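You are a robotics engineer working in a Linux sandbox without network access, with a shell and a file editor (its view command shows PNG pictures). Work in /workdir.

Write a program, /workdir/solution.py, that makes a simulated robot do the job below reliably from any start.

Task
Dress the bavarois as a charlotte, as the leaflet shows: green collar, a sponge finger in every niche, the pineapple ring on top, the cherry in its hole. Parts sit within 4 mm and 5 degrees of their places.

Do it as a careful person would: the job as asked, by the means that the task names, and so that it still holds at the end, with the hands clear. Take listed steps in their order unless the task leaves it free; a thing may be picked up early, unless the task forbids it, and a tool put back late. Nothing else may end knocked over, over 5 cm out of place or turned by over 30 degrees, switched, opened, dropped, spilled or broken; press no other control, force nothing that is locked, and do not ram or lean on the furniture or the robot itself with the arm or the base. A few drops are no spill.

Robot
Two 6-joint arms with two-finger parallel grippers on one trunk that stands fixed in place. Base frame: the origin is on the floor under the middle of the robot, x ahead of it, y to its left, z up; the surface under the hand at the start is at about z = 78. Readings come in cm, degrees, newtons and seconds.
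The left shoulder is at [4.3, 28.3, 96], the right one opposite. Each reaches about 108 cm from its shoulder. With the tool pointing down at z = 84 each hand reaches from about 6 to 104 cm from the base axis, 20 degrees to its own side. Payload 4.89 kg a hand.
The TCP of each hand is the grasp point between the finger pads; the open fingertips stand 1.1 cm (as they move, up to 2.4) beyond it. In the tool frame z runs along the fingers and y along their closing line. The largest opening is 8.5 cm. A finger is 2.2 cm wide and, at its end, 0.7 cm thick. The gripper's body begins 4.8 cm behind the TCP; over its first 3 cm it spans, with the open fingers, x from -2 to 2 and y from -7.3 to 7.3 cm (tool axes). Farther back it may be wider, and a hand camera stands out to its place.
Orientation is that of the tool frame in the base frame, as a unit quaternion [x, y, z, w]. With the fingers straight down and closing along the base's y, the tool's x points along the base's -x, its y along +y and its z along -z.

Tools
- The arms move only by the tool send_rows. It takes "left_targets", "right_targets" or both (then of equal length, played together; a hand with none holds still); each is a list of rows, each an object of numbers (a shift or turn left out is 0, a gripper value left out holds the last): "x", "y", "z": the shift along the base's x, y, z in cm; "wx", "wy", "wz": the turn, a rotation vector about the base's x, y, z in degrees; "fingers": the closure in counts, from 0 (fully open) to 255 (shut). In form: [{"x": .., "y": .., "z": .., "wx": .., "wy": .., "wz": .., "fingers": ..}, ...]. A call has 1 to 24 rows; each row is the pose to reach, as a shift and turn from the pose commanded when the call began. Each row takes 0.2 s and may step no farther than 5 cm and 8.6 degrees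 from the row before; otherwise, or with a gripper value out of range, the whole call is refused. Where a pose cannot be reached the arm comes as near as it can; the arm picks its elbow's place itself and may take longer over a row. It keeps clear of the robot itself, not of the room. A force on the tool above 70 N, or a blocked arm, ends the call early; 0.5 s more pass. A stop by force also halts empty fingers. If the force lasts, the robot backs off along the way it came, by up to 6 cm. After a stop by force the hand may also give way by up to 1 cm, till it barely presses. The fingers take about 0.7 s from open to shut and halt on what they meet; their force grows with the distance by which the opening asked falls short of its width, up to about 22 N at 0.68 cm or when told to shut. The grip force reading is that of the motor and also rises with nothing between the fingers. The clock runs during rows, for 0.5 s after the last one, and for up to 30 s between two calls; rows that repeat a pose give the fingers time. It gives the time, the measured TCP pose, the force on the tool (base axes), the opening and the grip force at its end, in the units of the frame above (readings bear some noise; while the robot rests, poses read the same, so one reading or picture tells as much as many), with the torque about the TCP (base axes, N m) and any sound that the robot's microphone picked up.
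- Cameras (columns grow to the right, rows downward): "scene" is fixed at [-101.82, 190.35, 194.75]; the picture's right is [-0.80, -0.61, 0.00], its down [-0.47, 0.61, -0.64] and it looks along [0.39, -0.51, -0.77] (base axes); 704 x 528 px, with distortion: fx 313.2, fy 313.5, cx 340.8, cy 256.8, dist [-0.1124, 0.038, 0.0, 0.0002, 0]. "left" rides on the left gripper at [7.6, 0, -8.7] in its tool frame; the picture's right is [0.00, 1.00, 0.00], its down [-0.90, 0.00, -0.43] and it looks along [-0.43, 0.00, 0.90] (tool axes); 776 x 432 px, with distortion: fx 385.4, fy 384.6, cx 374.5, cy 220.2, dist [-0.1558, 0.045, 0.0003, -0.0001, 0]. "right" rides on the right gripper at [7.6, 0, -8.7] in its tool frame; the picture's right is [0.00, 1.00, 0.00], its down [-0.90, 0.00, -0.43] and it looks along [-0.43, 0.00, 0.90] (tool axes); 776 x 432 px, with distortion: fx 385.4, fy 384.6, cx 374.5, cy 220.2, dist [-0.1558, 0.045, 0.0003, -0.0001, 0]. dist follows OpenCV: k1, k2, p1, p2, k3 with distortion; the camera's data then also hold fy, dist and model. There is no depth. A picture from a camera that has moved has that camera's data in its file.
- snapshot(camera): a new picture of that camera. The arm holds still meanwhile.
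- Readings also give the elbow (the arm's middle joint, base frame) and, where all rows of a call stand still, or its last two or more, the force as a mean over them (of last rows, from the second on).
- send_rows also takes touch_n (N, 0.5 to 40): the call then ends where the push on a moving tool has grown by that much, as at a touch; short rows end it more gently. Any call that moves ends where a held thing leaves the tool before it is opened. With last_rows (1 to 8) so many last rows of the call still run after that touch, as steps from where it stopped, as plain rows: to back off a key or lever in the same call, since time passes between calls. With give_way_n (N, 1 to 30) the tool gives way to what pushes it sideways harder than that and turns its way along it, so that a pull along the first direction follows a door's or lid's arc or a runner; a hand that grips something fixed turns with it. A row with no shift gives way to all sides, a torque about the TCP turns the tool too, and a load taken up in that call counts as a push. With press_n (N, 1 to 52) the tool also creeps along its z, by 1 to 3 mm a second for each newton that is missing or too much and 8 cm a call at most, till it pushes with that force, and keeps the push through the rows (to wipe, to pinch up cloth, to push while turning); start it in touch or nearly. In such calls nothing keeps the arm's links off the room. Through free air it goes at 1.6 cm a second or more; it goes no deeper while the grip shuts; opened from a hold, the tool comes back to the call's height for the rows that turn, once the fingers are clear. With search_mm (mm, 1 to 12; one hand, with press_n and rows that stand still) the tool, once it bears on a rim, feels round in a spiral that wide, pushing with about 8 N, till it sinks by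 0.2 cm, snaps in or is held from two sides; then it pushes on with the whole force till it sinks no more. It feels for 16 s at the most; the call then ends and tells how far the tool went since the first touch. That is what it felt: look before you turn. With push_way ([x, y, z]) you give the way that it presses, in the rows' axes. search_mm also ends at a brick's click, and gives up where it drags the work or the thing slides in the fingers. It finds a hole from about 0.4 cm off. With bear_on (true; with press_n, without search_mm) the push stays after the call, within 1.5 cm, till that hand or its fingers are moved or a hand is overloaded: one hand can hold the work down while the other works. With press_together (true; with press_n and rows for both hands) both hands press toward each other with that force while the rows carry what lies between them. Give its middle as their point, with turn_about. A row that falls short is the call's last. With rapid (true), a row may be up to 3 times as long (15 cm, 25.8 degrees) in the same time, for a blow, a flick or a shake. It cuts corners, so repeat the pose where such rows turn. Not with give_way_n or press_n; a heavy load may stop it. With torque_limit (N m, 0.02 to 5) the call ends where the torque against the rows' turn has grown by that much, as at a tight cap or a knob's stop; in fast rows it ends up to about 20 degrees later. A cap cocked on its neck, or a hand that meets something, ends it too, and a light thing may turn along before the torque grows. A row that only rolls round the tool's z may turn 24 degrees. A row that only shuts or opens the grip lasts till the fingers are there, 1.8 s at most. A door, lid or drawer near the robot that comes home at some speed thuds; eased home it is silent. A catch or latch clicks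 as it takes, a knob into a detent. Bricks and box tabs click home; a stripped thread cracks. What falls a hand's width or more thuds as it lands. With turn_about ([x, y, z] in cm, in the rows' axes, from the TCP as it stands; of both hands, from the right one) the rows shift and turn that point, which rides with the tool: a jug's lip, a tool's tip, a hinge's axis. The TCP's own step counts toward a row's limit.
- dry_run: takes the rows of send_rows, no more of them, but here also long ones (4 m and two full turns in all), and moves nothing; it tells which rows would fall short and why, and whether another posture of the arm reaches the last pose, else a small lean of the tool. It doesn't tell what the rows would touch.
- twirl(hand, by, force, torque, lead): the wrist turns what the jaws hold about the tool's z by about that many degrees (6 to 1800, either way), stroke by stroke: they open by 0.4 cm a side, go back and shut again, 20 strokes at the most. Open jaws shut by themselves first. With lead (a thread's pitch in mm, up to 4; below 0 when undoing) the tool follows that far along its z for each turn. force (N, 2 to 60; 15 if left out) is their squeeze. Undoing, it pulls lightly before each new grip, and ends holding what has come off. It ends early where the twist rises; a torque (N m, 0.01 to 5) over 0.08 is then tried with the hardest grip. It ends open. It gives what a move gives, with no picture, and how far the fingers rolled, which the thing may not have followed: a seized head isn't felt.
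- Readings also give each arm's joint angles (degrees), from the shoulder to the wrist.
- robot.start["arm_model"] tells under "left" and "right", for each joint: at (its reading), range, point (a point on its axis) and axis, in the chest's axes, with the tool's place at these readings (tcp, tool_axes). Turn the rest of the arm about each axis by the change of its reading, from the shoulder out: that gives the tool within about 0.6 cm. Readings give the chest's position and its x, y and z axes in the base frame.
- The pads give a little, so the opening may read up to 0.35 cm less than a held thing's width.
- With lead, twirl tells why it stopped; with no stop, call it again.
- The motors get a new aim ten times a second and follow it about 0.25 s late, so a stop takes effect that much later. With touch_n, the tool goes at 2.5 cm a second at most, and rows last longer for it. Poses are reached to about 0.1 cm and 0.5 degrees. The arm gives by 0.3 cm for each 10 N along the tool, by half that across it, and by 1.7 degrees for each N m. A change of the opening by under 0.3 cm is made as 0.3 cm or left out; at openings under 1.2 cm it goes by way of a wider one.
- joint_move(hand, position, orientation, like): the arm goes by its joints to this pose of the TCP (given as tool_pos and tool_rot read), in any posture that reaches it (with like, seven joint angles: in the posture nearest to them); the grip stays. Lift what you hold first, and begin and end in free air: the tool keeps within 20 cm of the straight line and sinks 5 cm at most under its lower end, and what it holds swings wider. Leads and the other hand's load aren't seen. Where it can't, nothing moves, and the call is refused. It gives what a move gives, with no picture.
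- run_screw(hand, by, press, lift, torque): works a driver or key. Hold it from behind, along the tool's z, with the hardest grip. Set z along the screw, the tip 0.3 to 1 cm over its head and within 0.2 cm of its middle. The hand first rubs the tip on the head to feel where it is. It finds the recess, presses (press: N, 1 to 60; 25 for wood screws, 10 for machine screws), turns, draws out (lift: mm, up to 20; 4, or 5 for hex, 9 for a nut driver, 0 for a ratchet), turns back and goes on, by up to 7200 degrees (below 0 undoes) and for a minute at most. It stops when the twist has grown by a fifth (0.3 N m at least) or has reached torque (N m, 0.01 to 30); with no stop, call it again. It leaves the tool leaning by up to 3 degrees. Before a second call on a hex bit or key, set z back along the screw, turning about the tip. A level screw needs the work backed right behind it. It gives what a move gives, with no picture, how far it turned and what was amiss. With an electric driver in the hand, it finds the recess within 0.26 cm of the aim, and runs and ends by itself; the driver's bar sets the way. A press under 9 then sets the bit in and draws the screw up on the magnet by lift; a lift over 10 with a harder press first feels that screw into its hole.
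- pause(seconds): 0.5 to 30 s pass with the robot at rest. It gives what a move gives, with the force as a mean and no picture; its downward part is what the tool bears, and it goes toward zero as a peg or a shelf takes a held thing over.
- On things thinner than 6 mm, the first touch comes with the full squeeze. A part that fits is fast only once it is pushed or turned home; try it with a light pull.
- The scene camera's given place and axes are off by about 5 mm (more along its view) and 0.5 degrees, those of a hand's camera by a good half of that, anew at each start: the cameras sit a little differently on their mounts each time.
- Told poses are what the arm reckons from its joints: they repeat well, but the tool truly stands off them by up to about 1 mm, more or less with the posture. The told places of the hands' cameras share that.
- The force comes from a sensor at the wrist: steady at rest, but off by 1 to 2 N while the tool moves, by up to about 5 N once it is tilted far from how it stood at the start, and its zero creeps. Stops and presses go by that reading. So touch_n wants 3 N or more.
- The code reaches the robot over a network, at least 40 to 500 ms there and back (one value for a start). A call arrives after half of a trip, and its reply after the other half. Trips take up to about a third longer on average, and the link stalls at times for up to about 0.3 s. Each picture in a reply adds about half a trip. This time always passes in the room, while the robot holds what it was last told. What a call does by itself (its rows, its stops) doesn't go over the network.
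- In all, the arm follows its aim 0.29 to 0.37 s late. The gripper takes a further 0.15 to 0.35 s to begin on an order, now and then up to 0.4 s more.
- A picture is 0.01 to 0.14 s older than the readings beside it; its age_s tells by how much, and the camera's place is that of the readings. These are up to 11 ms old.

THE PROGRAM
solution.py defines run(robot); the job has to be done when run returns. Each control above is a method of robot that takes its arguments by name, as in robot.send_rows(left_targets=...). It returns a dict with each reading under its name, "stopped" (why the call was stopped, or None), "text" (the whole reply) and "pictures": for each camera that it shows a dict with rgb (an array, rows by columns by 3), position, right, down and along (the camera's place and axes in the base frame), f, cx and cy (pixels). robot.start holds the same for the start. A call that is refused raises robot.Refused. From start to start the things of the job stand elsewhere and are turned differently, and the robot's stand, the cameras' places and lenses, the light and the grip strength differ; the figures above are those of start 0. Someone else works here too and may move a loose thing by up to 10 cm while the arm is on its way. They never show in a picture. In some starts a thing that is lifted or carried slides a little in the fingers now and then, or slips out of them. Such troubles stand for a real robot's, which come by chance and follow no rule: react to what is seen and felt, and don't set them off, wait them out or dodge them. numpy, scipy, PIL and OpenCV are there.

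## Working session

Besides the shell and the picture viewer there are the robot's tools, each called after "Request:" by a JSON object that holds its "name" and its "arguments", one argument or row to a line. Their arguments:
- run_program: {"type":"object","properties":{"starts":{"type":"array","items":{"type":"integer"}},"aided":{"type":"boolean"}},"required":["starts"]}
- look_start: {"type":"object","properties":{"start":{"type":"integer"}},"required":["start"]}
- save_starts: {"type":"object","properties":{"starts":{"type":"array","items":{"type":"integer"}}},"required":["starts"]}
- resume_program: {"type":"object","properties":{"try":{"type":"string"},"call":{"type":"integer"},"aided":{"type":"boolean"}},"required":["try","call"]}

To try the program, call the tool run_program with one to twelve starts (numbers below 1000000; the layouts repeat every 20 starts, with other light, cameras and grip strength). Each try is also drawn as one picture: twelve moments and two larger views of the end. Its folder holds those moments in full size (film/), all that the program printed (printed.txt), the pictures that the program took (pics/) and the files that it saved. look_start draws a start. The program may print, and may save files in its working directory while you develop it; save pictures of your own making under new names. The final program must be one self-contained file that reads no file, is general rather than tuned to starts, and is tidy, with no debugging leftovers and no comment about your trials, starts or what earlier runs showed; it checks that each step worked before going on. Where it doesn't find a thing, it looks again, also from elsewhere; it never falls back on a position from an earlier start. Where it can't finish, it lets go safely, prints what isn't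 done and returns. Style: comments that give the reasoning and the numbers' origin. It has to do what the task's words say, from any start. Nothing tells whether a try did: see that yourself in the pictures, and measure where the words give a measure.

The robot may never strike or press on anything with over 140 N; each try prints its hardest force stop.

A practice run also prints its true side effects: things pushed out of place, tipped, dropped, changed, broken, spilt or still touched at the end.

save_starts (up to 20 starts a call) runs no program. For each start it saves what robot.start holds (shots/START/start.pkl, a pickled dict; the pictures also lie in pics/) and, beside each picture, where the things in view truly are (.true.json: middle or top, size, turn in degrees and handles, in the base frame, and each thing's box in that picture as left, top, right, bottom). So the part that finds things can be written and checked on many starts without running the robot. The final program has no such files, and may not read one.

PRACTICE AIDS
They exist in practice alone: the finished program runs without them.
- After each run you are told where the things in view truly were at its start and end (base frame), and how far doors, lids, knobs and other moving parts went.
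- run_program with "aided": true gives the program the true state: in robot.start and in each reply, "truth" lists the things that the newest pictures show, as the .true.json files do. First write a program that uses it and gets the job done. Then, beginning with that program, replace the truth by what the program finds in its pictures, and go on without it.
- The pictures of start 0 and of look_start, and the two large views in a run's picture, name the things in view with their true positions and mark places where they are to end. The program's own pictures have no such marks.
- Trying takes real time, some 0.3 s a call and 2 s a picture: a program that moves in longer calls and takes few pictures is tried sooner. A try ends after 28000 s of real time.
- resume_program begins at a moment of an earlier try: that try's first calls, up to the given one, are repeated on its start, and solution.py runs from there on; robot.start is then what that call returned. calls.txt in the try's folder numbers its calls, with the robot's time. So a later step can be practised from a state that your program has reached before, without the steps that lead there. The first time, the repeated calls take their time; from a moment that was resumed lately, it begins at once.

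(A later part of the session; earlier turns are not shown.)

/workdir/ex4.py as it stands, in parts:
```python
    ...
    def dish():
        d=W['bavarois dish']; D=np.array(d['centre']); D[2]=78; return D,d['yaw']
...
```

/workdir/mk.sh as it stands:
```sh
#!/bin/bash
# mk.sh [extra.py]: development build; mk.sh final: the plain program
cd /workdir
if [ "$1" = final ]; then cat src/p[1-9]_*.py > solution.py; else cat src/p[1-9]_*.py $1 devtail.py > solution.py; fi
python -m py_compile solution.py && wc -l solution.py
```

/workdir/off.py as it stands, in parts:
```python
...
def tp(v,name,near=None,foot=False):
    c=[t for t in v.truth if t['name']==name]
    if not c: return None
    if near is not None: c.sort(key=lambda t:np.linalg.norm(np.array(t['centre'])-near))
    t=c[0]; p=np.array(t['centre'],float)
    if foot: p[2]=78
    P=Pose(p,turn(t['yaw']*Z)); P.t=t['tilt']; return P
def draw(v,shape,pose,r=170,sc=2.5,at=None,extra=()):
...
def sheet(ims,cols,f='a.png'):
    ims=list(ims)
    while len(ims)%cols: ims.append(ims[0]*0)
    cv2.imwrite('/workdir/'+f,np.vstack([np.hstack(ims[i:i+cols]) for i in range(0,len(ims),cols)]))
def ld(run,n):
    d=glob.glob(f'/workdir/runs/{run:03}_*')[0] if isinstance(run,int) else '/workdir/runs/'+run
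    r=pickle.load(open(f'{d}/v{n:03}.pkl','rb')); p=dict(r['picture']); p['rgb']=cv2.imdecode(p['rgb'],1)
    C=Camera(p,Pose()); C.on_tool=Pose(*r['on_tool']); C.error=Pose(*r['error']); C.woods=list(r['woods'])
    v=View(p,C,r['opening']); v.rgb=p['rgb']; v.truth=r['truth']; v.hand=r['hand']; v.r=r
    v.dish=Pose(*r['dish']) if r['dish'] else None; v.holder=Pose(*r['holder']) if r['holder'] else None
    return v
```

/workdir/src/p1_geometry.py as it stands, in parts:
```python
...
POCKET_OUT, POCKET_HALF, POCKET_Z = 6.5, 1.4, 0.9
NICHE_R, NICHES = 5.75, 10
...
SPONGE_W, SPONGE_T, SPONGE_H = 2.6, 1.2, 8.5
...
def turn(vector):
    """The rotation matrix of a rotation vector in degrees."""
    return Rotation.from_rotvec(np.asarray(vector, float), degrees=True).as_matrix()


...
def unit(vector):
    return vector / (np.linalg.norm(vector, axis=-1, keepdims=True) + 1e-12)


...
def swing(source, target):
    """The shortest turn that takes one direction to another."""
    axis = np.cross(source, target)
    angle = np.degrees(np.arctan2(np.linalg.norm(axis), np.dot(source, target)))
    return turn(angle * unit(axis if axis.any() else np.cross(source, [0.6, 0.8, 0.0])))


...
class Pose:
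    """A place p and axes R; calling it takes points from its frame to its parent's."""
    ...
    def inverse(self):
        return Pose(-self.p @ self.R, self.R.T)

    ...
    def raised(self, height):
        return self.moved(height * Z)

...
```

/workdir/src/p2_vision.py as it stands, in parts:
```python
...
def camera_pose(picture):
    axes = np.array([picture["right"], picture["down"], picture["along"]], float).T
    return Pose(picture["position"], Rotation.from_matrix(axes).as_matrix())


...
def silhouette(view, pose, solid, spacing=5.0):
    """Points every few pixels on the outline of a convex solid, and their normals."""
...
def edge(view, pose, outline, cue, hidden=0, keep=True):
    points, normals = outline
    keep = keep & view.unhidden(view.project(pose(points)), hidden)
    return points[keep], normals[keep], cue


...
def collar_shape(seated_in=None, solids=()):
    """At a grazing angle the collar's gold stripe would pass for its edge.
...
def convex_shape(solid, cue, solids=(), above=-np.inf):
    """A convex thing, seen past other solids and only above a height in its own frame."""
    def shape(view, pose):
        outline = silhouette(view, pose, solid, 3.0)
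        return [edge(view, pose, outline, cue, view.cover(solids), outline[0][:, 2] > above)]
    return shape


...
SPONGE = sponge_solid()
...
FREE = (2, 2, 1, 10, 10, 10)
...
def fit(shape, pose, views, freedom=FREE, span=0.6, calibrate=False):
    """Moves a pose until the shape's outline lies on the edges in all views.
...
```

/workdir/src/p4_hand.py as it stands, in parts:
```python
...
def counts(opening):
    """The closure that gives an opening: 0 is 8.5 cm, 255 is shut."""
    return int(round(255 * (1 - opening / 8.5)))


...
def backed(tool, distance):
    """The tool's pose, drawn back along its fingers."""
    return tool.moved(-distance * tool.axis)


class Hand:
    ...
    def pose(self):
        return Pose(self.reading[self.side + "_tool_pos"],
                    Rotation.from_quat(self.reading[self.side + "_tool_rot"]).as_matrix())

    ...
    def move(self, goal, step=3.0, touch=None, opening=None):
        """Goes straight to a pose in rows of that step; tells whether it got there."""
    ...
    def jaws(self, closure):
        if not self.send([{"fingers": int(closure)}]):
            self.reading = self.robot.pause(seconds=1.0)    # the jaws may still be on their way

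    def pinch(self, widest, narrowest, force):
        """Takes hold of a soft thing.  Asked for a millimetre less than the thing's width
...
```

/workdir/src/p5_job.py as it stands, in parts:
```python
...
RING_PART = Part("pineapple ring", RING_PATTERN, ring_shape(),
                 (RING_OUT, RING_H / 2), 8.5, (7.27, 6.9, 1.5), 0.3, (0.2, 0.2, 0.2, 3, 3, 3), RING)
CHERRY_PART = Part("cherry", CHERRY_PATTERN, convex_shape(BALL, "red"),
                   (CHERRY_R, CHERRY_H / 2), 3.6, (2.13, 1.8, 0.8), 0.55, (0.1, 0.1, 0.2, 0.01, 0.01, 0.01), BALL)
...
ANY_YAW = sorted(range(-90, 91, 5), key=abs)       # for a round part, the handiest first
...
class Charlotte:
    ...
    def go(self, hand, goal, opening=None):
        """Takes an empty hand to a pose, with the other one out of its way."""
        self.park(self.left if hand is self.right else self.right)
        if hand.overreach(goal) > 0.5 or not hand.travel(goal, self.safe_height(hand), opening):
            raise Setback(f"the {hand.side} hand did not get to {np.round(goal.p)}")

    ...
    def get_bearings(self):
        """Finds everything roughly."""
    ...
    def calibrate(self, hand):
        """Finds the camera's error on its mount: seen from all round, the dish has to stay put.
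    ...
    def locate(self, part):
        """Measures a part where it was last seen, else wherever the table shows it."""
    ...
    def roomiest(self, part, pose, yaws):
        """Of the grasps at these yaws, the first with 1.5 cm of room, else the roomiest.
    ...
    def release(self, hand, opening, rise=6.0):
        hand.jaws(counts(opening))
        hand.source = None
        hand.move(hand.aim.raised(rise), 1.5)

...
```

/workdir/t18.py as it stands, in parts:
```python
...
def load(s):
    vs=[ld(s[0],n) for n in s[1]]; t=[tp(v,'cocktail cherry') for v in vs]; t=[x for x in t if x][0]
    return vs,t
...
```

```bash
cd /workdir && grep "#57 in hand" runs/016_start70/log.txt; grep -h "in hand" runs/01[46]_*/log.txt | grep sponge | awk '{print}' | python -c "
import sys,re,numpy as np
for l in sys.stdin:
    P=re.findall(r'P\(\[(.*?)\] ax \[(.*?)\]\)',l); e=re.search(r'err \[(.*?)\] yaw (\S+) tilt (\d+)',l)
    p=np.array(P[1][0].split(),float); er=np.array(e.group(1).split(),float)
    if abs(p[2]-4.8)>0.2 or abs(p[0])>0.2 or int(e.group(3))>1 or np.abs(er).max()>0.3: print(l[:7],p,P[1][1],re.search(r'\[0\.\d+, .*?\]',l).group(0),er,e.group(3))
"; cat > t36.py <<'E'
exec(open('off.py').read())
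ims=[]
for n in (57,58):
    v=ld('016_start70',n); T=tp(v,'sponge finger',near=v.tool((0,0,5))); print(T.p,T.yaw,T.t,v.tool.inverse()(T.p))
    ims.append(draw(v,convex_shape(SPONGE,'sponge'),v.tool@Pose((-0.5,0.04,5.48),turn(180*Y)),130,3,at=v.tool((0,0,5))))
sheet(ims,2)
E
python t36.py
```

```text
 413.7 #57 in hand left(w 1.2 f 3.3) sponge finger fit([68.58 10.68 92.4 ] yaw -1.7 tilt 0.8 sup 0.81 n 48) P([-0.   0.   4.8] ax [ 0. -0. -1.]) P([-0.5   0.04  5.48] ax [-0.   -0.01 -1.  ]) [0.65, 0.73, 0.81, 0.84]  [err [ 0.48 -0.02 -0.7 ] yaw -2.0 tilt 0]
 284.0  [-0.16  0.07  4.78]  0.    0.02 -1.   [0.93, 0.93, 0.93, 0.83] [0.08 0.09 0.03] 2
 359.7  [-0.08  0.25  4.72] -0.   -0.01 -1.   [0.76, 0.68, 0.61, 0.52] [-0.01  0.01  0.02] 2
 267.1  [0.21 0.13 4.81] -0.  0. -1. [0.93, 0.91, 0.81, 0.82] [-0.13  0.09 -0.03] 1
 302.6  [ 0.26 -0.08  4.81]  0.    0.02 -1.   [0.97, 0.92, 0.74, 0.71] [-0.18  0.01  0.06] 1
 341.1  [ 0.2  -0.07  4.77] -0.    0.02 -1.   [0.91, 0.91, 0.89, 0.86] [-0.14 -0.03  0.05] 2
 379.6  [0.21 0.08 4.84] -0.   -0.01 -1.   [0.9, 0.89, 0.91, 0.77] [-0.15  0.03 -0.03] 2
 484.8  [ 0.17 -0.12  4.71] -0.01  0.01 -1.   [0.64, 0.65, 0.55, 0.59] [-0.09 -0.02  0.06] 2
 520.2  [ 0.21 -0.1   4.8 ] -0.    0.01 -1.   [0.77, 0.8, 0.68, 0.72] [-0.14 -0.05  0.02] 1
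 587.6  [0.03 0.09 4.68] -0.   -0.01 -1.   [0.87, 0.82, 0.67, 0.73] [-0.01 -0.02  0.09] 2
 323.3  [-0.01 -0.09  5.09] -0.01  0.01 -1.   [0.8, 0.89, 0.78, 0.85] [ 0.12 -0.04 -0.29] 0
 275.1  [-0.06  0.17  4.82]  0.01 -0.   -1.   [0.81, 0.8, 0.76, 0.58] [ 0.16  0.16 -0.01] 2
 420.3  [-0.05  0.03  4.79] -0.01  0.01 -1.   [0.97, 0.9, 0.88, 0.83] [0.1  0.17 0.09] 2
 458.6  [0.05 0.12 4.72] -0.   -0.01 -1.   [0.72, 0.73, 0.62, 0.68] [0.04 0.11 0.09] 2
 602.3  [-0.17  0.01  4.8 ]  0.    0.02 -1.   [0.83, 0.84, 0.77, 0.73] [ 0.09  0.13 -0.03] 2
 687.2  [ 0.21 -0.04  4.86] -0.  0. -1. [0.82, 0.8, 0.83, 0.7] [-0.    0.02 -0.04] 0
 288.5  [ 0.18 -0.11  4.77]  0.    0.02 -1.   [0.88, 0.88, 0.76, 0.81] [-0.2 -0.  -0. ] 2
 361.4  [0.16 0.03 4.85]  0.   -0.02 -1.   [0.86, 0.86, 0.84, 0.77] [-0.22 -0.03 -0.11] 2
 505.8  [ 0.17 -0.13  4.8 ] -0.    0.01 -1.   [0.65, 0.6, 0.59, 0.47] [-0.16 -0.04 -0.07] 2
 369.8  [-0.4   0.13  5.04] -0.01  0.01 -1.   [0.73, 0.83, 0.74, 0.7] [ 0.28  0.05 -0.27] 1
 539.7  [-0.23  0.13  4.74] -0.    0.01 -1.   [0.86, 0.89, 0.73, 0.73] [0.12 0.18 0.05] 1
 244.3  [-0.25  0.03  5.03] -0.01  0.02 -1.   [0.84, 0.9, 0.9, 0.87] [ 0.27  0.16 -0.23] 1
 281.1  [0.03 0.15 4.77] -0.   -0.01 -1.   [0.85, 0.85, 0.66, 0.62] [0.03 0.08 0.09] 2
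 275.6  [0.26 0.12 4.87] -0.    0.01 -1.   [0.79, 0.8, 0.79, 0.74] [-0.07  0.16 -0.06] 1
 313.8  [0.3  0.11 4.88]  0.    0.01 -1.   [0.84, 0.85, 0.83, 0.74] [-0.1   0.17 -0.03] 1
 466.7  [0.29 0.11 4.82] -0.01 -0.   -1.   [0.64, 0.67, 0.6, 0.58] [-0.11  0.18  0.01] 1
 503.2  [0.24 0.08 4.83] -0.    0.01 -1.   [0.7, 0.66, 0.63, 0.56] [-0.07  0.12  0.01] 1
 538.3  [0.24 0.06 4.85]  0.    0.01 -1.   [0.74, 0.74, 0.74, 0.65] [-0.06  0.12 -0.01] 1
 284.1  [0.01 0.18 4.78]  0.  0. -1. [0.79, 0.81, 0.7, 0.59] [0.03 0.1  0.08] 2
 322.4  [0.02 0.17 4.73] -0.   -0.01 -1.   [0.85, 0.81, 0.59, 0.62] [-0.   -0.03 -0.02] 2
 426.1  [-0.14 -0.13  5.09] -0.02  0.01 -1.   [0.88, 0.95, 0.9, 0.79] [ 0.15 -0.15 -0.3 ] 1
 244.9  [0.14 0.07 4.81] -0.   -0.01 -1.   [0.88, 0.87, 0.81, 0.84] [-0.05  0.02  0.02] 2
 413.7  [-0.5   0.04  5.48] -0.   -0.01 -1.   [0.65, 0.73, 0.81, 0.84] [ 0.48 -0.02 -0.7 ] 0
 274.4  [0.17 0.1  4.86]  0. -0. -1. [0.87, 0.89, 0.73, 0.76] [-0.22  0.03 -0.04] 2
 308.0  [ 0.23 -0.08  4.83] -0.    0.02 -1.   [0.8, 0.8, 0.73, 0.74] [-0.25 -0.05 -0.01] 1
 345.6  [ 0.25 -0.07  4.81] -0.    0.01 -1.   [0.77, 0.79, 0.75, 0.67] [-0.11 -0.07 -0.  ] 1
 530.6  [ 0.32 -0.06  4.85]  0.    0.01 -1.   [0.72, 0.73, 0.68, 0.5] [-0.14 -0.14 -0.02] 0
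 476.7  [0.13 0.22 4.8 ]  0.   -0.01 -1.   [0.78, 0.78, 0.77, 0.62] [0.03 0.02 0.07] 2
 514.4  [-0.13  0.09  4.77] -0.    0.02 -1.   [0.98, 1.0, 0.88, 0.88] [0.13 0.16 0.04] 2
[68.1 10.7 93.1] -2.0 0 [-0.02  0.04  4.79]
[67.5 10.8 86.3] -2.0 1 [0.1 0.  4.8]
```

View /workdir/a.png

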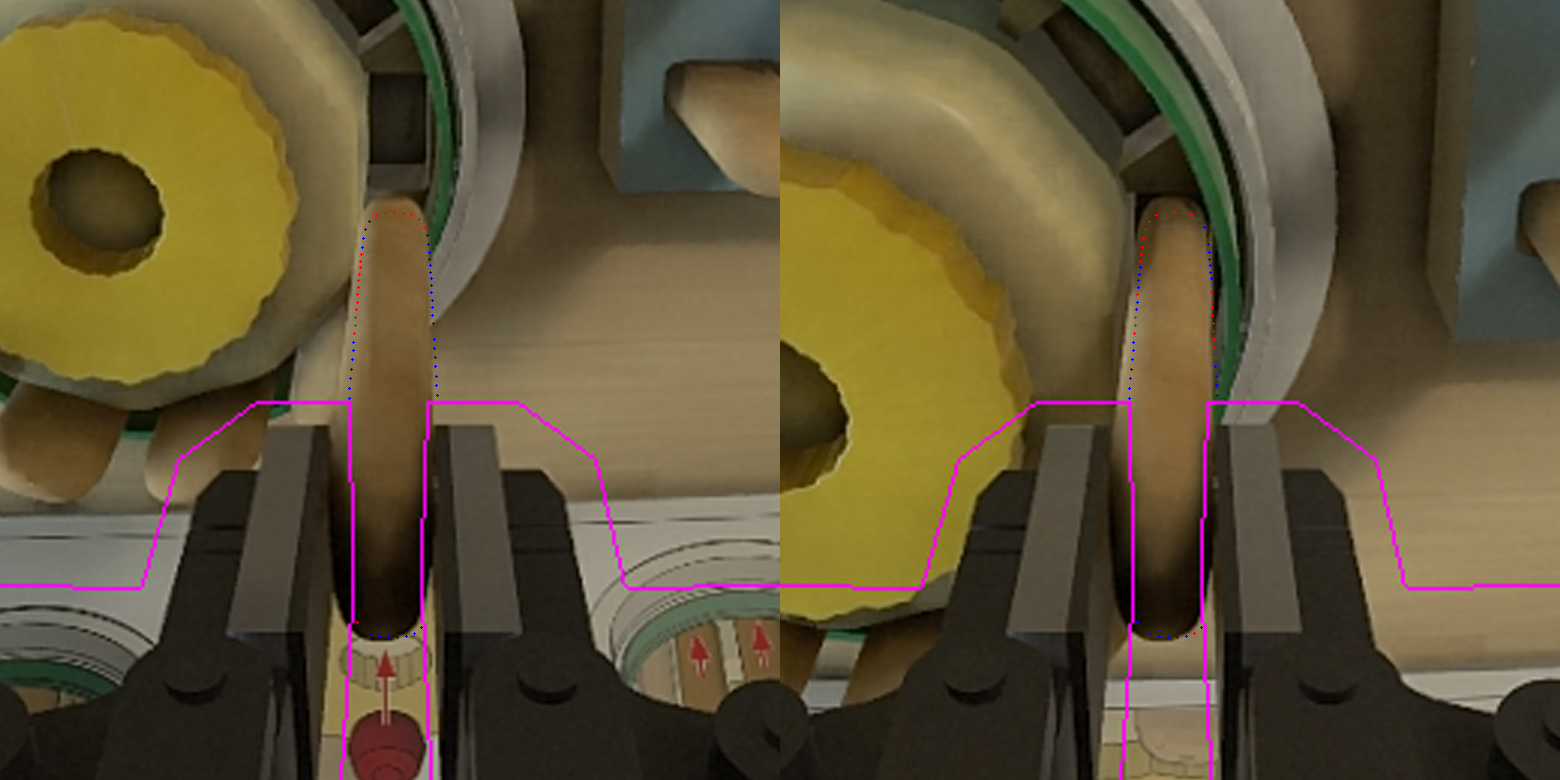

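```bash
cd /workdir && cat > t37.py <<'E'
exec(open('off.py').read())
import re
N={'collar':'green collar','pineapple':'pineapple ring','cherry':'cocktail cherry','sponge':'sponge finger'}
rows=[]
for d in sorted(glob.glob('runs/01[0-6]_*')):
    for l in open(d+'/log.txt'):
        m=re.search(r'#(\d+) in hand \S+ \S+ \S+ \S+ (\w+)',l)
        if not m: continue
        P=re.findall(r'P\(\[(.*?)\] ax \[(.*?)\]\)',l); e=re.search(r'err \[(.*?)\] yaw (\S+) tilt (\d+)',l)
        if not e or len(P)<2: continue
        r=pickle.load(open(f'{d}/v{int(m.group(1)):03}.pkl','rb')); tool=camera_pose(r['picture'])@Pose(*r['on_tool']).inverse()
        pr,me=(np.array(p[0].split(),float) for p in P[:2]); er=np.array(e.group(1).split(),float)
        true=me-er@tool.R
        rows.append((os.path.basename(d),int(m.group(1)),m.group(2),pr,me,true,int(e.group(3)),r['hand']))
pickle.dump(rows,open('inhand.pkl','wb'))
for k in N:
    R=[r for r in rows if r[2]==k]; D=np.array([r[5]-r[3] for r in R]); E=np.array([r[4]-r[5] for r in R])
    print(k,len(R),'true-prior',np.percentile(abs(D),[50,90,100],axis=0).T.ravel(),'meas-true',np.percentile(abs(E),[50,90,100],axis=0).T.ravel())
    for r,dd in zip(R,D):
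        if abs(dd).max()>0.33: print('   ',r[0],r[1],'true-prior',dd,'meas-true',r[4]-r[5],'tilt',r[6])
E
python t37.py; grep -h "lowered" runs/01[46]_*/log.txt | grep -o ") (.*) \[" | sort | uniq -c | sort -rn | head -5; grep -c "lowered.*(0.15, 0)" runs/01[46]_*/log.txt | grep -v ":0"
```

```text
collar 39 true-prior [ 0.04  0.09  1.64  0.05  0.11  3.13  0.1   0.58 15.98] meas-true [ 0.09  0.28  1.6   0.05  0.22  3.13  0.13  0.33 15.97]
    010_start22 23 true-prior [ 0.05 -0.14  1.09] meas-true [-0.17 -0.08 -0.91] tilt 3
    011_start23 47 true-prior [0.03 0.01 0.57] meas-true [-0.28  0.22 -0.12] tilt 0
    012_start23 17 true-prior [-1.64 -3.13 15.98] meas-true [  1.6    3.13 -15.97] tilt 6
    012_start29 17 true-prior [-0.28  0.    9.72] meas-true [  0.36   0.02 -10.27] tilt 0
    013_start54 17 true-prior [-0.02 -0.06 -0.35] meas-true [-0.13  0.08  0.08] tilt 1
    013_start62 17 true-prior [ 0.01 -0.02 -0.45] meas-true [ 0.05 -0.01  0.15] tilt 2
    016_start37 23 true-prior [ 0.01 -0.13 -0.39] meas-true [-0.07  0.1   0.08] tilt 0
    016_start70 23 true-prior [-0.07  0.   -0.61] meas-true [-0.01  0.03  0.19] tilt 1
pineapple 29 true-prior [0.07 0.16 0.17 0.04 0.07 0.08 0.07 0.18 4.05] meas-true [0.09 0.13 0.92 0.03 0.1  0.17 0.19 0.27 3.08]
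    014_start69 31 true-prior [-0.12  0.03  4.05] meas-true [ 0.92 -0.01 -3.08] tilt 0
    016_start44 31 true-prior [-0.17  0.02  0.33] meas-true [ 0.11 -0.06  0.06] tilt 1
cherry 27 true-prior [0.08 0.16 0.21 0.04 0.06 0.1  0.07 0.18 0.28] meas-true [0.1  0.17 0.22 0.04 0.09 0.13 0.21 0.32 0.36]
sponge 254 true-prior [0.14 0.28 0.47 0.1  0.2  0.27 0.03 0.08 0.14] meas-true [0.08 0.22 0.48 0.08 0.16 0.22 0.04 0.16 0.7 ]
    010_start22 146 true-prior [-0.37 -0.11 -0.02] meas-true [ 0.44 -0.01  0.16] tilt 0
    010_start22 154 true-prior [-0.4  -0.11 -0.06] meas-true [0.46 0.   0.16] tilt 0
    010_start22 158 true-prior [-0.44 -0.18 -0.03] meas-true [0.48 0.06 0.07] tilt 0
    010_start22 162 true-prior [-0.42 -0.22 -0.03] meas-true [0.48 0.07 0.08] tilt 1
    010_start22 166 true-prior [-0.38 -0.17 -0.02] meas-true [0.44 0.03 0.08] tilt 1
    010_start22 170 true-prior [ 0.47  0.02 -0.04] meas-true [-0.3  -0.14  0.66] tilt 1
    010_start22 188 true-prior [-0.35 -0.05 -0.01] meas-true [ 0.45 -0.08  0.14] tilt 1
    010_start22 192 true-prior [-0.34 -0.06 -0.05] meas-true [ 0.43 -0.05  0.16] tilt 1
    010_start22 200 true-prior [-0.37 -0.09 -0.07] meas-true [ 0.44 -0.04  0.19] tilt 1
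    010_start22 212 true-prior [0.37 0.02 0.02] meas-true [-0.19 -0.17  0.58] tilt 0
    014_start71 51 true-prior [ 0.35 -0.05  0.1 ] meas-true [-0.15 -0.11 -0.07] tilt 0
    016_start46 65 true-prior [ 0.34 -0.03  0.04] meas-true [-0.1   0.09  0.01] tilt 1
    289 ) (0, 0) [
     14 ) (0.15, 0) [
      3 ) (-0.15, 0) [
      2 ) (0.3, 0) [
      2 ) (0.2, 0.15) [
runs/014_start65/log.txt:1
runs/014_start67/log.txt:1
runs/014_start69/log.txt:1
runs/014_start71/log.txt:1
runs/014_start79/log.txt:2
runs/016_start41/log.txt:1
runs/016_start44/log.txt:1
runs/016_start46/log.txt:1
runs/016_start48/log.txt:1
runs/016_start70/log.txt:2
runs/016_start78/log.txt:1
runs/016_start79/log.txt:1
```

```bash
cd /workdir && cat > t38.py <<'E'
exec(open('off.py').read())
import re
def niche(dish,k): return dish@Pose(R=turn(36*k*Z))@Pose((NICHE_R,0,POCKET_Z+SPONGE_H/2),turn(90*Z))
rows=[r for r in pickle.load(open('inhand.pkl','rb')) if r[2]=='sponge' and r[0][:3] in('014','016')]
D=[]
for r in rows:
    v=ld(r[0],r[1]); w=ld(r[0],r[1]+1)
    if w.tool.p[2]>v.tool.p[2]-5: continue
    T=tp(w,'sponge finger',near=w.tool((0,0,4.8))); d=tp(w,'bavarois dish',foot=True)
    if d is None: continue
    k=int(np.argmin([np.linalg.norm((niche(d,k).p-T.p)[:2]) for k in range(10)])); N=niche(d,k)
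    off=(T.p-(N@Pose((0,-0.15,0))).p)@w.tool.R
    fail=bool(re.search(r'#%d lowered.*\(0.15, 0\)'%(r[1]+1),open(f'runs/{r[0]}/log.txt').read()))
    D.append((*off[:2],fail,r[4][0],r[4][1],r[7]=='left'))
    for u in (v,w): u.r=None
    pickle.dump((v.tool,),open('/dev/null','wb')) if 0 else None
D=np.array(D); print(len(D),'mean',D.mean(0),'sd',D.std(0)); print(D[D[:,2]>0])
print('x offset if prior were used',(D[:,0]+D[:,3]).mean(),(D[:,0]+D[:,3]).std(),'y',(D[:,1]+D[:,4]).mean(),(D[:,1]+D[:,4]).std())
E
python t38.py; grep -n -B3 -A8 "#31 in hand" runs/014_start69/log.txt | cut -c1-260; grep -h "#23 in hand" runs/010_start22/log.txt runs/016_start70/log.txt| cut -c1-260;  grep -h "#47 in hand" runs/011_start23/log.txt | cut -c1-260
```

```text
220 mean [-0.06 -0.02  0.06  0.04  0.02  0.96] sd [0.12 0.12 0.24 0.13 0.11 0.2 ]
[[-0.24 -0.33  1.    0.12  0.1   1.  ]
 [ 0.    0.21  1.   -0.11 -0.08  1.  ]
 [-0.3   0.1   1.    0.12 -0.15  1.  ]
 [-0.04  0.13  1.    0.2  -0.16  1.  ]
 [-0.07 -0.15  1.    0.08  0.15  1.  ]
 [-0.33 -0.08  1.    0.16  0.16  1.  ]
 [-0.09  0.22  1.    0.06 -0.15  1.  ]
 [-0.39  0.02  1.    0.15  0.12  1.  ]
 [-0.29  0.02  1.    0.24  0.06  1.  ]
 [-0.07 -0.13  1.    0.07  0.13  1.  ]
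 [ 0.68 -0.06  1.   -0.5   0.04  1.  ]
 [-0.18  0.36  1.    0.32 -0.06  1.  ]
 [-0.14 -0.23  1.    0.13  0.22  1.  ]]
x offset if prior were used -0.02262403991817814 0.11704336966834249 y 0.005116000625501896 0.10138457698347558
17- 233.9 #30 check pineapple ring fit([48.5   4.65 78.62] yaw -5.9 tilt 1.1 sup 0.93 n 156) 0.04  [err [-0.1   0.05  0.02] yaw 170.0 tilt 0]
18- 240.3    call right 1 38 [48.57, 4.6, 79.92] w 7.28 f 1.7 F [0.2, -0.5, 0.4]  
19- 240.3 #30 took right(w 7.28 f 1.7) pineapple ring 
20: 248.5 #31 in hand right(w 7.2 f 0.2) pineapple ring fit([62.68 -1.21 88.58] yaw -5.0 tilt 12.7 sup 0.40 n 57) P([0.   0.   1.26] ax [ 0. -0. -1.]) P([0.8  0.02 2.23] ax [-0.18 -0.12 -0.98]) [0.27, 0.4, 0.43, 0.49]  [err [-0.92 -0.01  3.08] yaw 169.0 tilt 0
21- 248.5 #31 track 1v fit([63.46 -1.23 78.02] yaw -90.1 tilt 0.0 sup 0.96 n 103)  [err [-0.04  0.07] yaw -90.0 tilt 0]
22- 258.6 #31 lowered right(w 7.2 f 0.0) (0, 0) [0.02 0.04 0.04] 
23- 274.4 #33 track 2v fit([63.44 -1.23 78.02] yaw -90.1 tilt 0.0 sup 0.95 n 261)  [err [-0.06  0.07] yaw -90.0 tilt 0]
24- 274.4 #33 inspect pineapple ring fit([63.49 -1.18 85.51] yaw -90.1 tilt 0.0 sup 0.89 n 220) P([-0.05  0.05 -0.  ] ax [0. 0. 1.])  [err [-0.11  0.02  0.01] yaw 169.0 tilt 0]
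25- 291.6 #35 holder left(w 8.52 f 0.0) fit([59.33 22.22 78.01] yaw -90.9 tilt 0.0 sup 1.00 n 179)  [err [ 0.03 -0.08] yaw -91.0 tilt 0]
26- 291.6 #35 slot 0 fit([56.68 31.46 83.07] yaw -89.9 tilt 0.7 sup 0.84 n 63)  [err [-0.02 -0.14  0.07] yaw -91.0 tilt 0]
27- 291.6 #35 slot 1 fit([62.27 31.36 83.07] yaw -90.7 tilt 0.8 sup 0.75 n 50)  [err [-0.03 -0.14  0.07] yaw -91.0 tilt 0]
28- 291.6 #35 slot 2 fit([56.59 26.83 83.07] yaw -89.6 tilt 0.4 sup 0.84 n 54)  [err [-0.01 -0.17  0.07] yaw -91.0 tilt 0]
 142.6 #23 in hand right(w 0.24 f 36.6) collar fit([71.28 -2.07 88.71] yaw -0.5 tilt 8.8 sup 0.45 n 83) P([0.   6.92 2.44] ax [ 0. -0. -1.]) P([-0.12  6.7   2.62] ax [-0.05 -0.14 -0.99])  [err [ 0.18 -0.07  0.91] yaw -32.0 tilt 3]
 132.5 #23 in hand right(w 0.27 f 39.6) collar fit([68.11  4.93 89.31] yaw 1.5 tilt 0.7 sup 1.00 n 79) P([0.   6.92 2.14] ax [ 0. -0. -1.]) P([-0.08  6.95  1.72] ax [-0.01 -0.01 -1.  ]) [1.0, 1.0, 0.32, 0.31]  [err [ 0.01  0.03 -0.19] yaw 66.0 tilt 1]
 368.4 #47 in hand right(w 0.24 f 28.7) collar fit([71.48  0.32 88.52] yaw -6.4 tilt 4.4 sup 0.81 n 157) P([0.   6.92 2.14] ax [-0. -0. -1.]) P([-0.25  7.15  2.59] ax [-0.02  0.07 -1.  ]) [0.66, 0.81, 0.81, 0.8]  [err [0.28 0.22 0.12] yaw -7.0 tilt 0]
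```

```bash
cd /workdir && grep -h "in hand" runs/01[0-6]_*/log.txt | grep -v "sponge\|collar" | sed -E 's/.*\(w ([0-9.]+) f ([0-9.]+)\) (\w+).* sup ([0-9.]+).*/\3 \1 \2 \4/' | sort -k1,1 -k3,3n | awk '{a[$1]=a[$1]" "$3"/"$4} END{for(k in a) print k,a[k]}'; cat > t39.py <<'E'
exec(open('off.py').read())
vs=[ld('016_start22',n) for n in (19,20,21)]
T=tp(vs[0],'green collar'); f=fit(collar_shape(),Pose((66.57,-40.04,79.79),swing(Z,unit(np.array([0,-0.17,1])))),vs[:2],FREE,1.0); print(f.pose.p,f.pose.axis,f[1:],T.p)
g=fit(collar_shape(),f.pose,vs,FREE,0.6); print(g.pose.p,g.pose.axis,g[1:])
sheet([draw(v,collar_shape(),f.pose,170,1.5) for v in vs],3)
E
python t39.py
```

```text
pineapple  0.2/0.40 0.5/0.98 0.5/0.97 0.6/0.99 0.6/1.00 0.7/0.98 0.9/0.90 0.9/0.94 0.9/0.94 1.0/0.95 1.1/0.90 1.2/0.96 1.3/0.96 1.4/0.96 1.4/0.98 1.4/0.95 1.5/0.98 1.5/0.96 1.6/0.97 1.6/0.99 1.6/0.93 1.7/0.93 1.7/0.98 1.9/0.98 2.0/0.99 2.1/0.92 2.1/0.97 2.1/0.98 3.6/0.97
cherry  0.0/0.94 0.4/1.00 0.6/0.86 0.7/1.00 1.1/0.87 1.1/0.86 1.2/0.97 1.2/0.95 1.2/0.97 1.2/0.89 1.2/0.93 1.3/0.97 1.3/1.00 1.4/1.00 1.4/0.53 1.4/0.89 1.4/0.90 1.4/0.95 1.5/0.92 1.5/0.95 1.6/1.00 1.7/0.91 1.8/0.95 1.8/0.97 2.0/0.89 2.0/0.95 2.0/0.97
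[ 66.57 -40.04  79.79] [-0.07 -0.17  0.98] (0.7111111111111111, 228) [ 66.4 -40.1  80.1]
[ 66.61 -40.    79.79] [-0.05 -0.15  0.99] (0.7205882352941176, 336)
```

View /workdir/a.png

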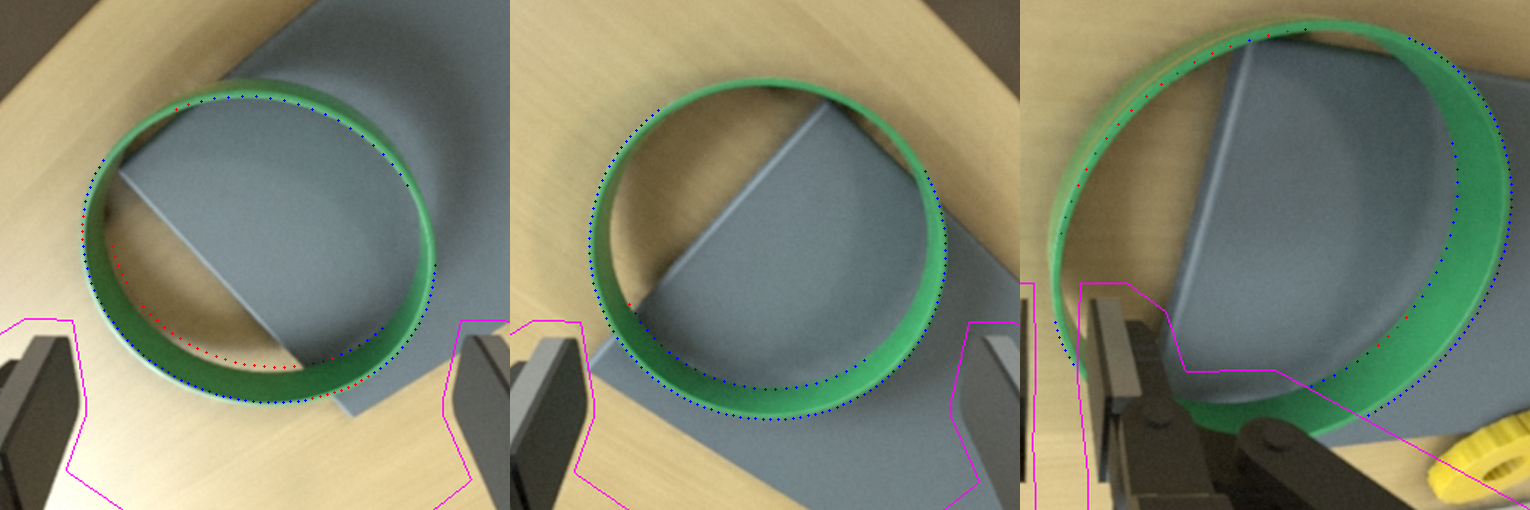

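```bash
cd /workdir && python - <<'E'
import re,glob
out={}
for f in sorted(glob.glob('runs/01[0-6]_*/log.txt')):
    seq=[];last=None
    for l in open(f):
        m=re.search(r'call \w+ 1 (\d+) \[.*?\] w ([\d.]+) f ([\d.]+)',l)
        if m: seq.append((int(m.group(1)),float(m.group(3))))
        m=re.search(r'took \S+ \S+ \S+ \S+ (\w+)',l)
        if m: last=(m.group(1),seq[-3:]); seq=[]
        m=re.search(r'in hand \S+ \S+ f ([\d.]+)',l)
        if m and last: out.setdefault(last[0],[]).append(' '.join(f'{c}:{x}' for c,x in last[1])+'>'+m.group(1)); last=None; seq=[]
for k in ('pineapple','cherry'): print(k,' | '.join(out[k]))
import numpy as np
print(np.percentile([float(s.split('>')[0].split(':')[-1]) for s in out['sponge']],[0,10,50,90,100]),np.percentile([float(s.split('>')[1]) for s in out['sponge']],[0,10,50,90,100]))
E
grep -il "dent\|spoil" runs/*/printed.txt runs/*/calls.txt 2>/dev/null | head; ls runs/016_start70 | grep -v pkl
```

```text
pineapple 42:0.7 44:1.6>0.9 | 38:1.3 39:2.3>2.1 | 42:1.7>0.5 | 39:1.2 40:1.5>0.7 | 39:0.7 40:1.3 41:2.8>2.1 | 42:1.2 43:0.9 44:1.5>2.0 | 43:0.9 44:1.4 45:2.2>1.1 | 38:1.5>0.5 | 42:0.8 43:0.9 44:3.4>3.6 | 39:1.1 40:0.4 41:1.5>1.4 | 37:0.7 38:0.9 39:1.7>0.6 | 38:1.7>0.2 | 41:1.3 42:1.5>1.6 | 41:0.6 43:1.3 44:1.6>1.5 | 42:1.0 43:0.0 44:2.2>1.7 | 37:1.2 38:1.9>1.4 | 37:0.8 38:1.4 39:1.8>2.1 | 37:0.8 38:1.3 39:2.0>1.6 | 39:1.0 40:1.3 41:2.0>0.9 | 38:0.8 39:1.1 40:1.5>1.5 | 37:1.5>0.9 | 39:0.9 42:1.5>0.6 | 37:1.1 38:0.0>1.0 | 38:1.6>1.6 | 37:1.2 38:2.0>1.3 | 37:1.3 38:1.1 39:1.6>1.7 | 37:0.6 38:1.9>1.9 | 39:0.8 41:1.8>1.2 | 37:0.9 38:1.6>1.4
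cherry 193:1.0>1.3 | 192:0.5 193:0.4 194:0.9>1.4 | 193:1.7>1.5 | 191:0.4 193:0.6 194:1.1>0.0 | 193:0.9>1.2 | 192:0.5 193:0.4 194:1.0>1.8 | 191:0.5 192:0.5 193:1.7>1.4 | 193:0.9>1.2 | 192:1.1>1.1 | 191:0.6 193:0.9>1.4 | 191:0.6 194:2.0>2.0 | 193:0.5 194:0.4 195:2.0>2.0 | 192:0.5 194:1.6>2.0 | 191:0.6 193:1.6>1.1 | 193:0.4 194:0.6 195:1.9>1.6 | 191:0.7 193:1.7>1.8 | 192:1.0>1.2 | 192:0.7 194:0.7 195:1.3>1.4 | 191:0.5 193:1.6>1.4 | 191:0.4 192:0.5 193:1.4>1.7 | 192:0.4 193:1.0>1.2 | 191:0.5 192:0.4 194:1.8>1.5 | 192:0.7 193:0.6 194:1.6>1.3 | 192:0.9>1.2 | 192:1.0>0.7 | 191:0.8>0.4 | 191:0.8>0.6
[1.  2.  2.9 3.5 4.3] [0.5 2.  2.9 3.5 4.2]
calls.txt
film
film.png
log.txt
pics
printed.txt
solution.py
```

```bash
cd /workdir && cat > hook5.py <<'E'

def MAIN(job):
    hand = job.right; job.get_bearings(); job.calibrate(hand)
    for part in (RING_PART, CHERRY_PART):
        pose = job.locate(part); tool = job.roomiest(part, pose, ANY_YAW)
        job.go(hand, backed(tool, 4.5), part.gape); hand.move(tool, 0.4, touch=4); out = []
        for c in range(counts(part.pinch[0]), counts(part.pinch[0]) + 16):
            hand.jaws(c); f = hand.squeeze; hand.reading = hand.robot.pause(seconds=1.0); out.append(f"{c}:{f}/{hand.squeeze}")
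            if f > 6: break
            hand.jaws(c - 12)
        print(part.name, *out)
        job.release(hand, part.gape)
E
./mk.sh hook5.py
```

```text
1495 solution.py
```

Request:
{"name": "run_program", "arguments": {
  "starts": [69,41],
  "aided": true
}}

```text
start 69: the program ran to its end; ended at 399 s after 186 calls; force stops 0; side effects: charlotte cherry broken; picture: runs/017_start69/film.png
truly, at the start (base frame, cm): bavarois dish middle [63.5, -1.5, 81.4], turned -90.0 degrees; sponge finger middle [56.7, 31.6, 83.0], turned -91.0 degrees; sponge finger middle [56.6, 27.0, 83.0], turned -91.0 degrees; sponge finger middle [56.5, 22.4, 83.0], turned -91.0 degrees; sponge finger middle [56.5, 17.8, 83.0], turned -91.0 degrees; sponge finger middle [56.4, 13.2, 83.0], turned -91.0 degrees; sponge finger middle [62.3, 31.5, 83.0], turned -91.0 degrees; sponge finger middle [62.2, 26.9, 83.0], turned -91.0 degrees; sponge finger middle [62.1, 22.3, 83.0], turned -91.0 degrees; sponge finger middle [62.1, 17.7, 83.0], turned -91.0 degrees; sponge finger middle [62.0, 13.1, 83.0], turned -91.0 degrees; green collar middle [62.0, -38.2, 80.1], turned 130.0 degrees; pineapple ring middle [48.6, 4.6, 78.6], turned 170.0 degrees; cocktail cherry middle [74.5, -19.4, 79.0], turned -68.0 degrees; kitchen scale tare button middle [75.4, 26.5, 79.9], slid to -0.0 (shut 0.0, open 0.2); biscuit holder middle [59.3, 22.3, 79.5], turned -91.0 degrees
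truly, at the end (base frame, cm): bavarois dish middle [63.5, -1.5, 81.4], turned -90.0 degrees; sponge finger middle [56.7, 31.6, 83.0], turned -91.0 degrees; sponge finger middle [56.6, 27.0, 83.0], turned -91.0 degrees; sponge finger middle [56.5, 22.4, 83.0], turned -91.0 degrees; sponge finger middle [56.5, 17.8, 83.0], turned -91.0 degrees; sponge finger middle [56.4, 13.2, 83.0], turned -91.0 degrees; sponge finger middle [62.3, 31.5, 83.0], turned -91.0 degrees; sponge finger middle [62.2, 26.9, 83.0], turned -91.0 degrees; sponge finger middle [62.1, 22.3, 83.0], turned -91.0 degrees; sponge finger middle [62.1, 17.7, 83.0], turned -91.0 degrees; sponge finger middle [62.0, 13.1, 83.0], turned -91.0 degrees; green collar middle [62.0, -38.2, 80.1], turned 130.0 degrees; pineapple ring middle [48.6, 4.7, 78.6], turned 168.0 degrees; cocktail cherry middle [74.6, -19.3, 79.0], turned -78.0 degrees; garnish board middle [61.3, -29.5, 78.5], turned -100.0 degrees; teaspoon middle [84.2, -32.6, 83.4], turned -75.0 degrees
truly, parts that move: kitchen scale tare button slides from 0 (shut) to 2 (open) mm: -0 at the start, -0 to -0 on the way, -0 at the end
pineapple ring 37:0.2/0.0 38:1.2/0.2 39:0.8/1.2 40:1.8/1.6 41:2.5/1.7 42:4.3/5.2 43:2.9/2.9 44:3.5/3.6 45:3.1/2.9 46:3.7/3.7 47:3.5/3.5 48:6.7/6.3
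cherry 191:1.4/0.9 192:0.6/1.0 193:2.0/1.9 194:1.9/2.4 195:3.3/3.1 196:3.3/2.8 197:3.8/3.5 198:0.0/0.1 199:0.0/0.0 200:0.0/0.1 201:0.1/0.0 202:0.1/0.1 203:0.0/0.1 204:0.0/0.1 205:0.7/0.5 206:0.1/0.5

start 41: the program ran to its end; ended at 239 s after 136 calls; force stops 0; side effects: none; picture: runs/017_start41/film.png
truly, at the start (base frame, cm): bavarois dish middle [63.7, -2.9, 81.4], turned -93.0 degrees; sponge finger middle [57.4, 31.6, 83.0], turned -95.0 degrees; sponge finger middle [57.0, 27.0, 83.0], turned -95.0 degrees; sponge finger middle [56.6, 22.5, 83.0], turned -95.0 degrees; sponge finger middle [56.2, 17.9, 83.0], turned -95.0 degrees; sponge finger middle [55.8, 13.3, 83.0], turned -95.0 degrees; sponge finger middle [62.9, 31.2, 83.0], turned -95.0 degrees; sponge finger middle [62.6, 26.6, 83.0], turned -95.0 degrees; sponge finger middle [62.2, 22.0, 83.0], turned -95.0 degrees; sponge finger middle [61.8, 17.4, 83.0], turned -95.0 degrees; sponge finger middle [61.4, 12.8, 83.0], turned -95.0 degrees; green collar middle [56.5, -42.1, 80.1], turned -37.0 degrees; pineapple ring middle [62.6, -21.7, 79.6], turned -96.0 degrees; cocktail cherry middle [46.2, 2.8, 79.0], turned -44.0 degrees; garnish board middle [58.2, -30.1, 78.5], turned -96.0 degrees; kitchen scale tare button middle [75.4, 26.5, 79.9], slid to -0.0 (shut 0.0, open 0.2)
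truly, at the end (base frame, cm): bavarois dish middle [63.7, -2.9, 81.4], turned -93.0 degrees; sponge finger middle [57.4, 31.6, 83.0], turned -95.0 degrees; sponge finger middle [57.0, 27.0, 83.0], turned -95.0 degrees; sponge finger middle [56.6, 22.5, 83.0], turned -95.0 degrees; sponge finger middle [56.2, 17.9, 83.0], turned -95.0 degrees; sponge finger middle [55.8, 13.3, 83.0], turned -95.0 degrees; sponge finger middle [62.9, 31.2, 83.0], turned -95.0 degrees; sponge finger middle [62.6, 26.6, 83.0], turned -95.0 degrees; sponge finger middle [62.2, 22.0, 83.0], turned -95.0 degrees; sponge finger middle [61.8, 17.4, 83.0], turned -95.0 degrees; sponge finger middle [61.4, 12.8, 83.0], turned -95.0 degrees; green collar middle [56.5, -42.1, 80.1], turned -37.0 degrees; pineapple ring middle [62.6, -21.7, 79.6], turned -98.0 degrees; cocktail cherry middle [46.2, 2.8, 79.0], turned -44.0 degrees; biscuit holder middle [59.4, 22.2, 79.5], turned -95.0 degrees; garnish board middle [58.2, -30.1, 78.5], turned -96.0 degrees
truly, parts that move: kitchen scale tare button slides from 0 (shut) to 2 (open) mm: -0 at the start, -0 to -0 on the way, -0 at the end
pineapple ring 37:0.4/0.6 38:1.0/1.0 39:1.4/0.9 40:1.8/1.7 41:1.6/1.6 42:2.4/2.2 43:3.6/2.8 44:0.1/3.1 45:2.9/3.7 46:3.0/3.3 47:5.0/4.7 48:5.2/5.3 49:5.2/5.8 50:6.0/6.5 51:6.2/7.2
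cherry 191:0.2/0.0 192:0.1/0.1 193:1.1/1.1 194:0.7/0.4 195:1.3/0.6 196:2.0/1.3 197:18.1/2.4
```

```bash
cd /workdir && grep -n "call right 1 4[2345] " runs/017_start41/log.txt | cut -c1-200; grep -n "call right 1 19[6-9] \|call right 1 18[4-6] " runs/017_start69/log.txt | cut -c1-220; sed -n 72,78p runs/017_start41/calls.txt | cut -c1-250; grep -h "call.* 1 \(4[0-9]\|3[0-9]\|19[0-9]\|22[0-9]\) " runs/01[0-6]_*/log.txt | grep -i "stopped\|left the" | cut -c1-200 | head
```

```text
10: 121.3    call right 1 42 [62.44, -21.68, 80.94] w 7.47 f 1.3 F [0.1, -0.2, 0.4] stopped in row 1 (right hand): the held thing left the tool; the commanded  
11: 128.3    call right 1 43 [62.42, -21.68, 80.95] w 7.25 f 2.7 F [-0.2, -0.1, 1.4] stopped in row 1 (right hand): the held thing left the tool; the commanded  
12: 140.4    call right 1 45 [62.4, -21.69, 81.05] w 7.22 f 2.9 F [-0.5, -0.3, 2.9]  
27: 330.3    call right 1 196 [73.81, -19.36, 80.98] w 2.08 f 3.3 F [-0.4, -0.5, 0.1]  
28: 336.0    call right 1 197 [73.81, -19.36, 80.98] w 2.04 f 3.8 F [-0.3, -0.6, 0.1]  
29: 342.7    call right 1 198 [73.81, -19.36, 80.99] w 1.92 f 0.0 F [-0.3, -0.7, 0.2] stopped in row 1 (right hand): the held thing left the tool; the commanded  
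72 131.6 s pause
73 133.2 s send_rows
74 135.6 s send_rows
75 137.2 s pause
76 138.9 s send_rows
77 140.4 s send_rows
78 142.1 s pause
 168.3    call right 1 45 [79.79, -20.8, 80.48] w 7.33 f 2.2 F [0.5, 0.2, 0.7] stopped in row 1 (right hand): the held thing left the tool; the commanded  
 271.4    call right 1 43 [74.12, -35.9, 80.89] w 7.4 f 0.0 F [0.3, -0.1, 0.3] stopped in row 1 (right hand): the held thing left the tool; the commanded  
 216.2    call right 1 38 [67.83, -29.02, 80.83] w 7.56 f 0.0 F [0.0, 0.3, -0.1] stopped in row 1 (right hand): the held thing left the tool; the commanded  
```

```bash
cd /workdir && cat > t40.py <<'E'
exec(open('off.py').read())
import re
def niche(dish,k): return dish@Pose(R=turn(36*k*Z))@Pose((NICHE_R,0,POCKET_Z+SPONGE_H/2),turn(90*Z))
rows=[r for r in pickle.load(open('inhand.pkl','rb')) if r[2]=='sponge' and r[0][:3] in('014','016')]
def ends(every):
    def shape(view,pose):
        o=silhouette(view,pose,SPONGE,3.0)
        return [edge(view,pose,o,'sponge',0,(abs(o[0][:,2])>SPONGE_H/2-0.9)|(np.arange(len(o[0]))%every==0))]
    return shape
def inh(shape,play,v,held,slides):
    R=[(fit(shape,(v.tool@held).raised(-s),[v],play),s) for s in slides]
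    r=max(R,key=lambda e:e[0].support-0.15*e[1])[0]
    return (v.tool.inverse()@r.pose).p,r.support
V={'ends6 tight':(ends(6),(0.02,0.02,0.1,0.05,0.05,0.05),(0,0.4,0.8,1.2)),'ends6 .04':(ends(6),(0.04,0.03,0.1,0.1,0.1,0.05),(0,0.4,0.8,1.2)),'all tight':(ends(1),(0.02,0.01,0.1,0.05,0.05,0.05),(0,0.4,0.8,1.2))}
O={k:[] for k in V}
for r in rows[::2]+[x for x in rows if abs(x[4][2]-4.8)>0.2]:
    v=ld(r[0],r[1]); w=ld(r[0],r[1]+1)
    if w.tool.p[2]>v.tool.p[2]-5: continue
    T=tp(w,'sponge finger',near=w.tool((0,0,4.8))); d=tp(w,'bavarois dish',foot=True)
    if d is None: continue
    k=int(np.argmin([np.linalg.norm((niche(d,k).p-T.p)[:2]) for k in range(10)])); N=niche(d,k)
    off=(T.p-(N@Pose((0,-0.15,0))).p)@w.tool.R; want=np.r_[off[:2]+r[4][:2],r[5][2]]
    for n,(sh,play,sl) in V.items():
        a,s=inh(sh,play,v,Pose((0,0,4.8),turn(180*Y)),sl); b,s2=inh(sh,play,v,Pose((0,0,4.0),turn(180*Y)),sl)
        O[n].append((*(a-want),s,*(b-want),s2))
for n,M in O.items(): M=np.array(M); print(n,len(M)); print(' sd',M.std(0)); print(np.percentile(M,[0,5,50,95,100],axis=0))
E
python t40.py
```

```text
ends6 tight 115
 sd [0.12 0.1  0.15 0.15 0.12 0.1  0.25 0.15]
[[-0.25 -0.18 -0.28  0.43 -0.26 -0.18 -0.88  0.37]
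 [-0.17 -0.14 -0.19  0.53 -0.16 -0.15 -0.66  0.53]
 [ 0.04 -0.01  0.04  0.75  0.06 -0.   -0.09  0.78]
 [ 0.2   0.16  0.26  0.97  0.22  0.16  0.18  0.97]
 [ 0.28  0.28  0.66  1.    0.3   0.29  0.35  1.  ]]
ends6 .04 115
 sd [0.11 0.11 0.14 0.11 0.12 0.12 0.21 0.11]
[[-0.28 -0.2  -0.25  0.5  -0.19 -0.2  -0.87  0.44]
 [-0.15 -0.16 -0.17  0.68 -0.13 -0.17 -0.59  0.67]
 [ 0.05  0.    0.02  0.89  0.11  0.   -0.16  0.89]
 [ 0.19  0.2   0.2   1.    0.28  0.21  0.08  1.  ]
 [ 0.27  0.32  0.73  1.    0.37  0.33  0.36  1.  ]]
all tight 115
 sd [0.12 0.1  0.14 0.18 0.13 0.11 0.27 0.19]
[[-0.25 -0.2  -0.3   0.23 -0.25 -0.2  -1.1   0.23]
 [-0.17 -0.15 -0.18  0.39 -0.17 -0.15 -0.69  0.38]
 [ 0.04 -0.01  0.02  0.79  0.06 -0.01 -0.14  0.78]
 [ 0.22  0.19  0.23  0.98  0.23  0.19  0.16  0.97]
 [ 0.29  0.31  0.44  1.    0.3   0.31  0.44  1.  ]]
```

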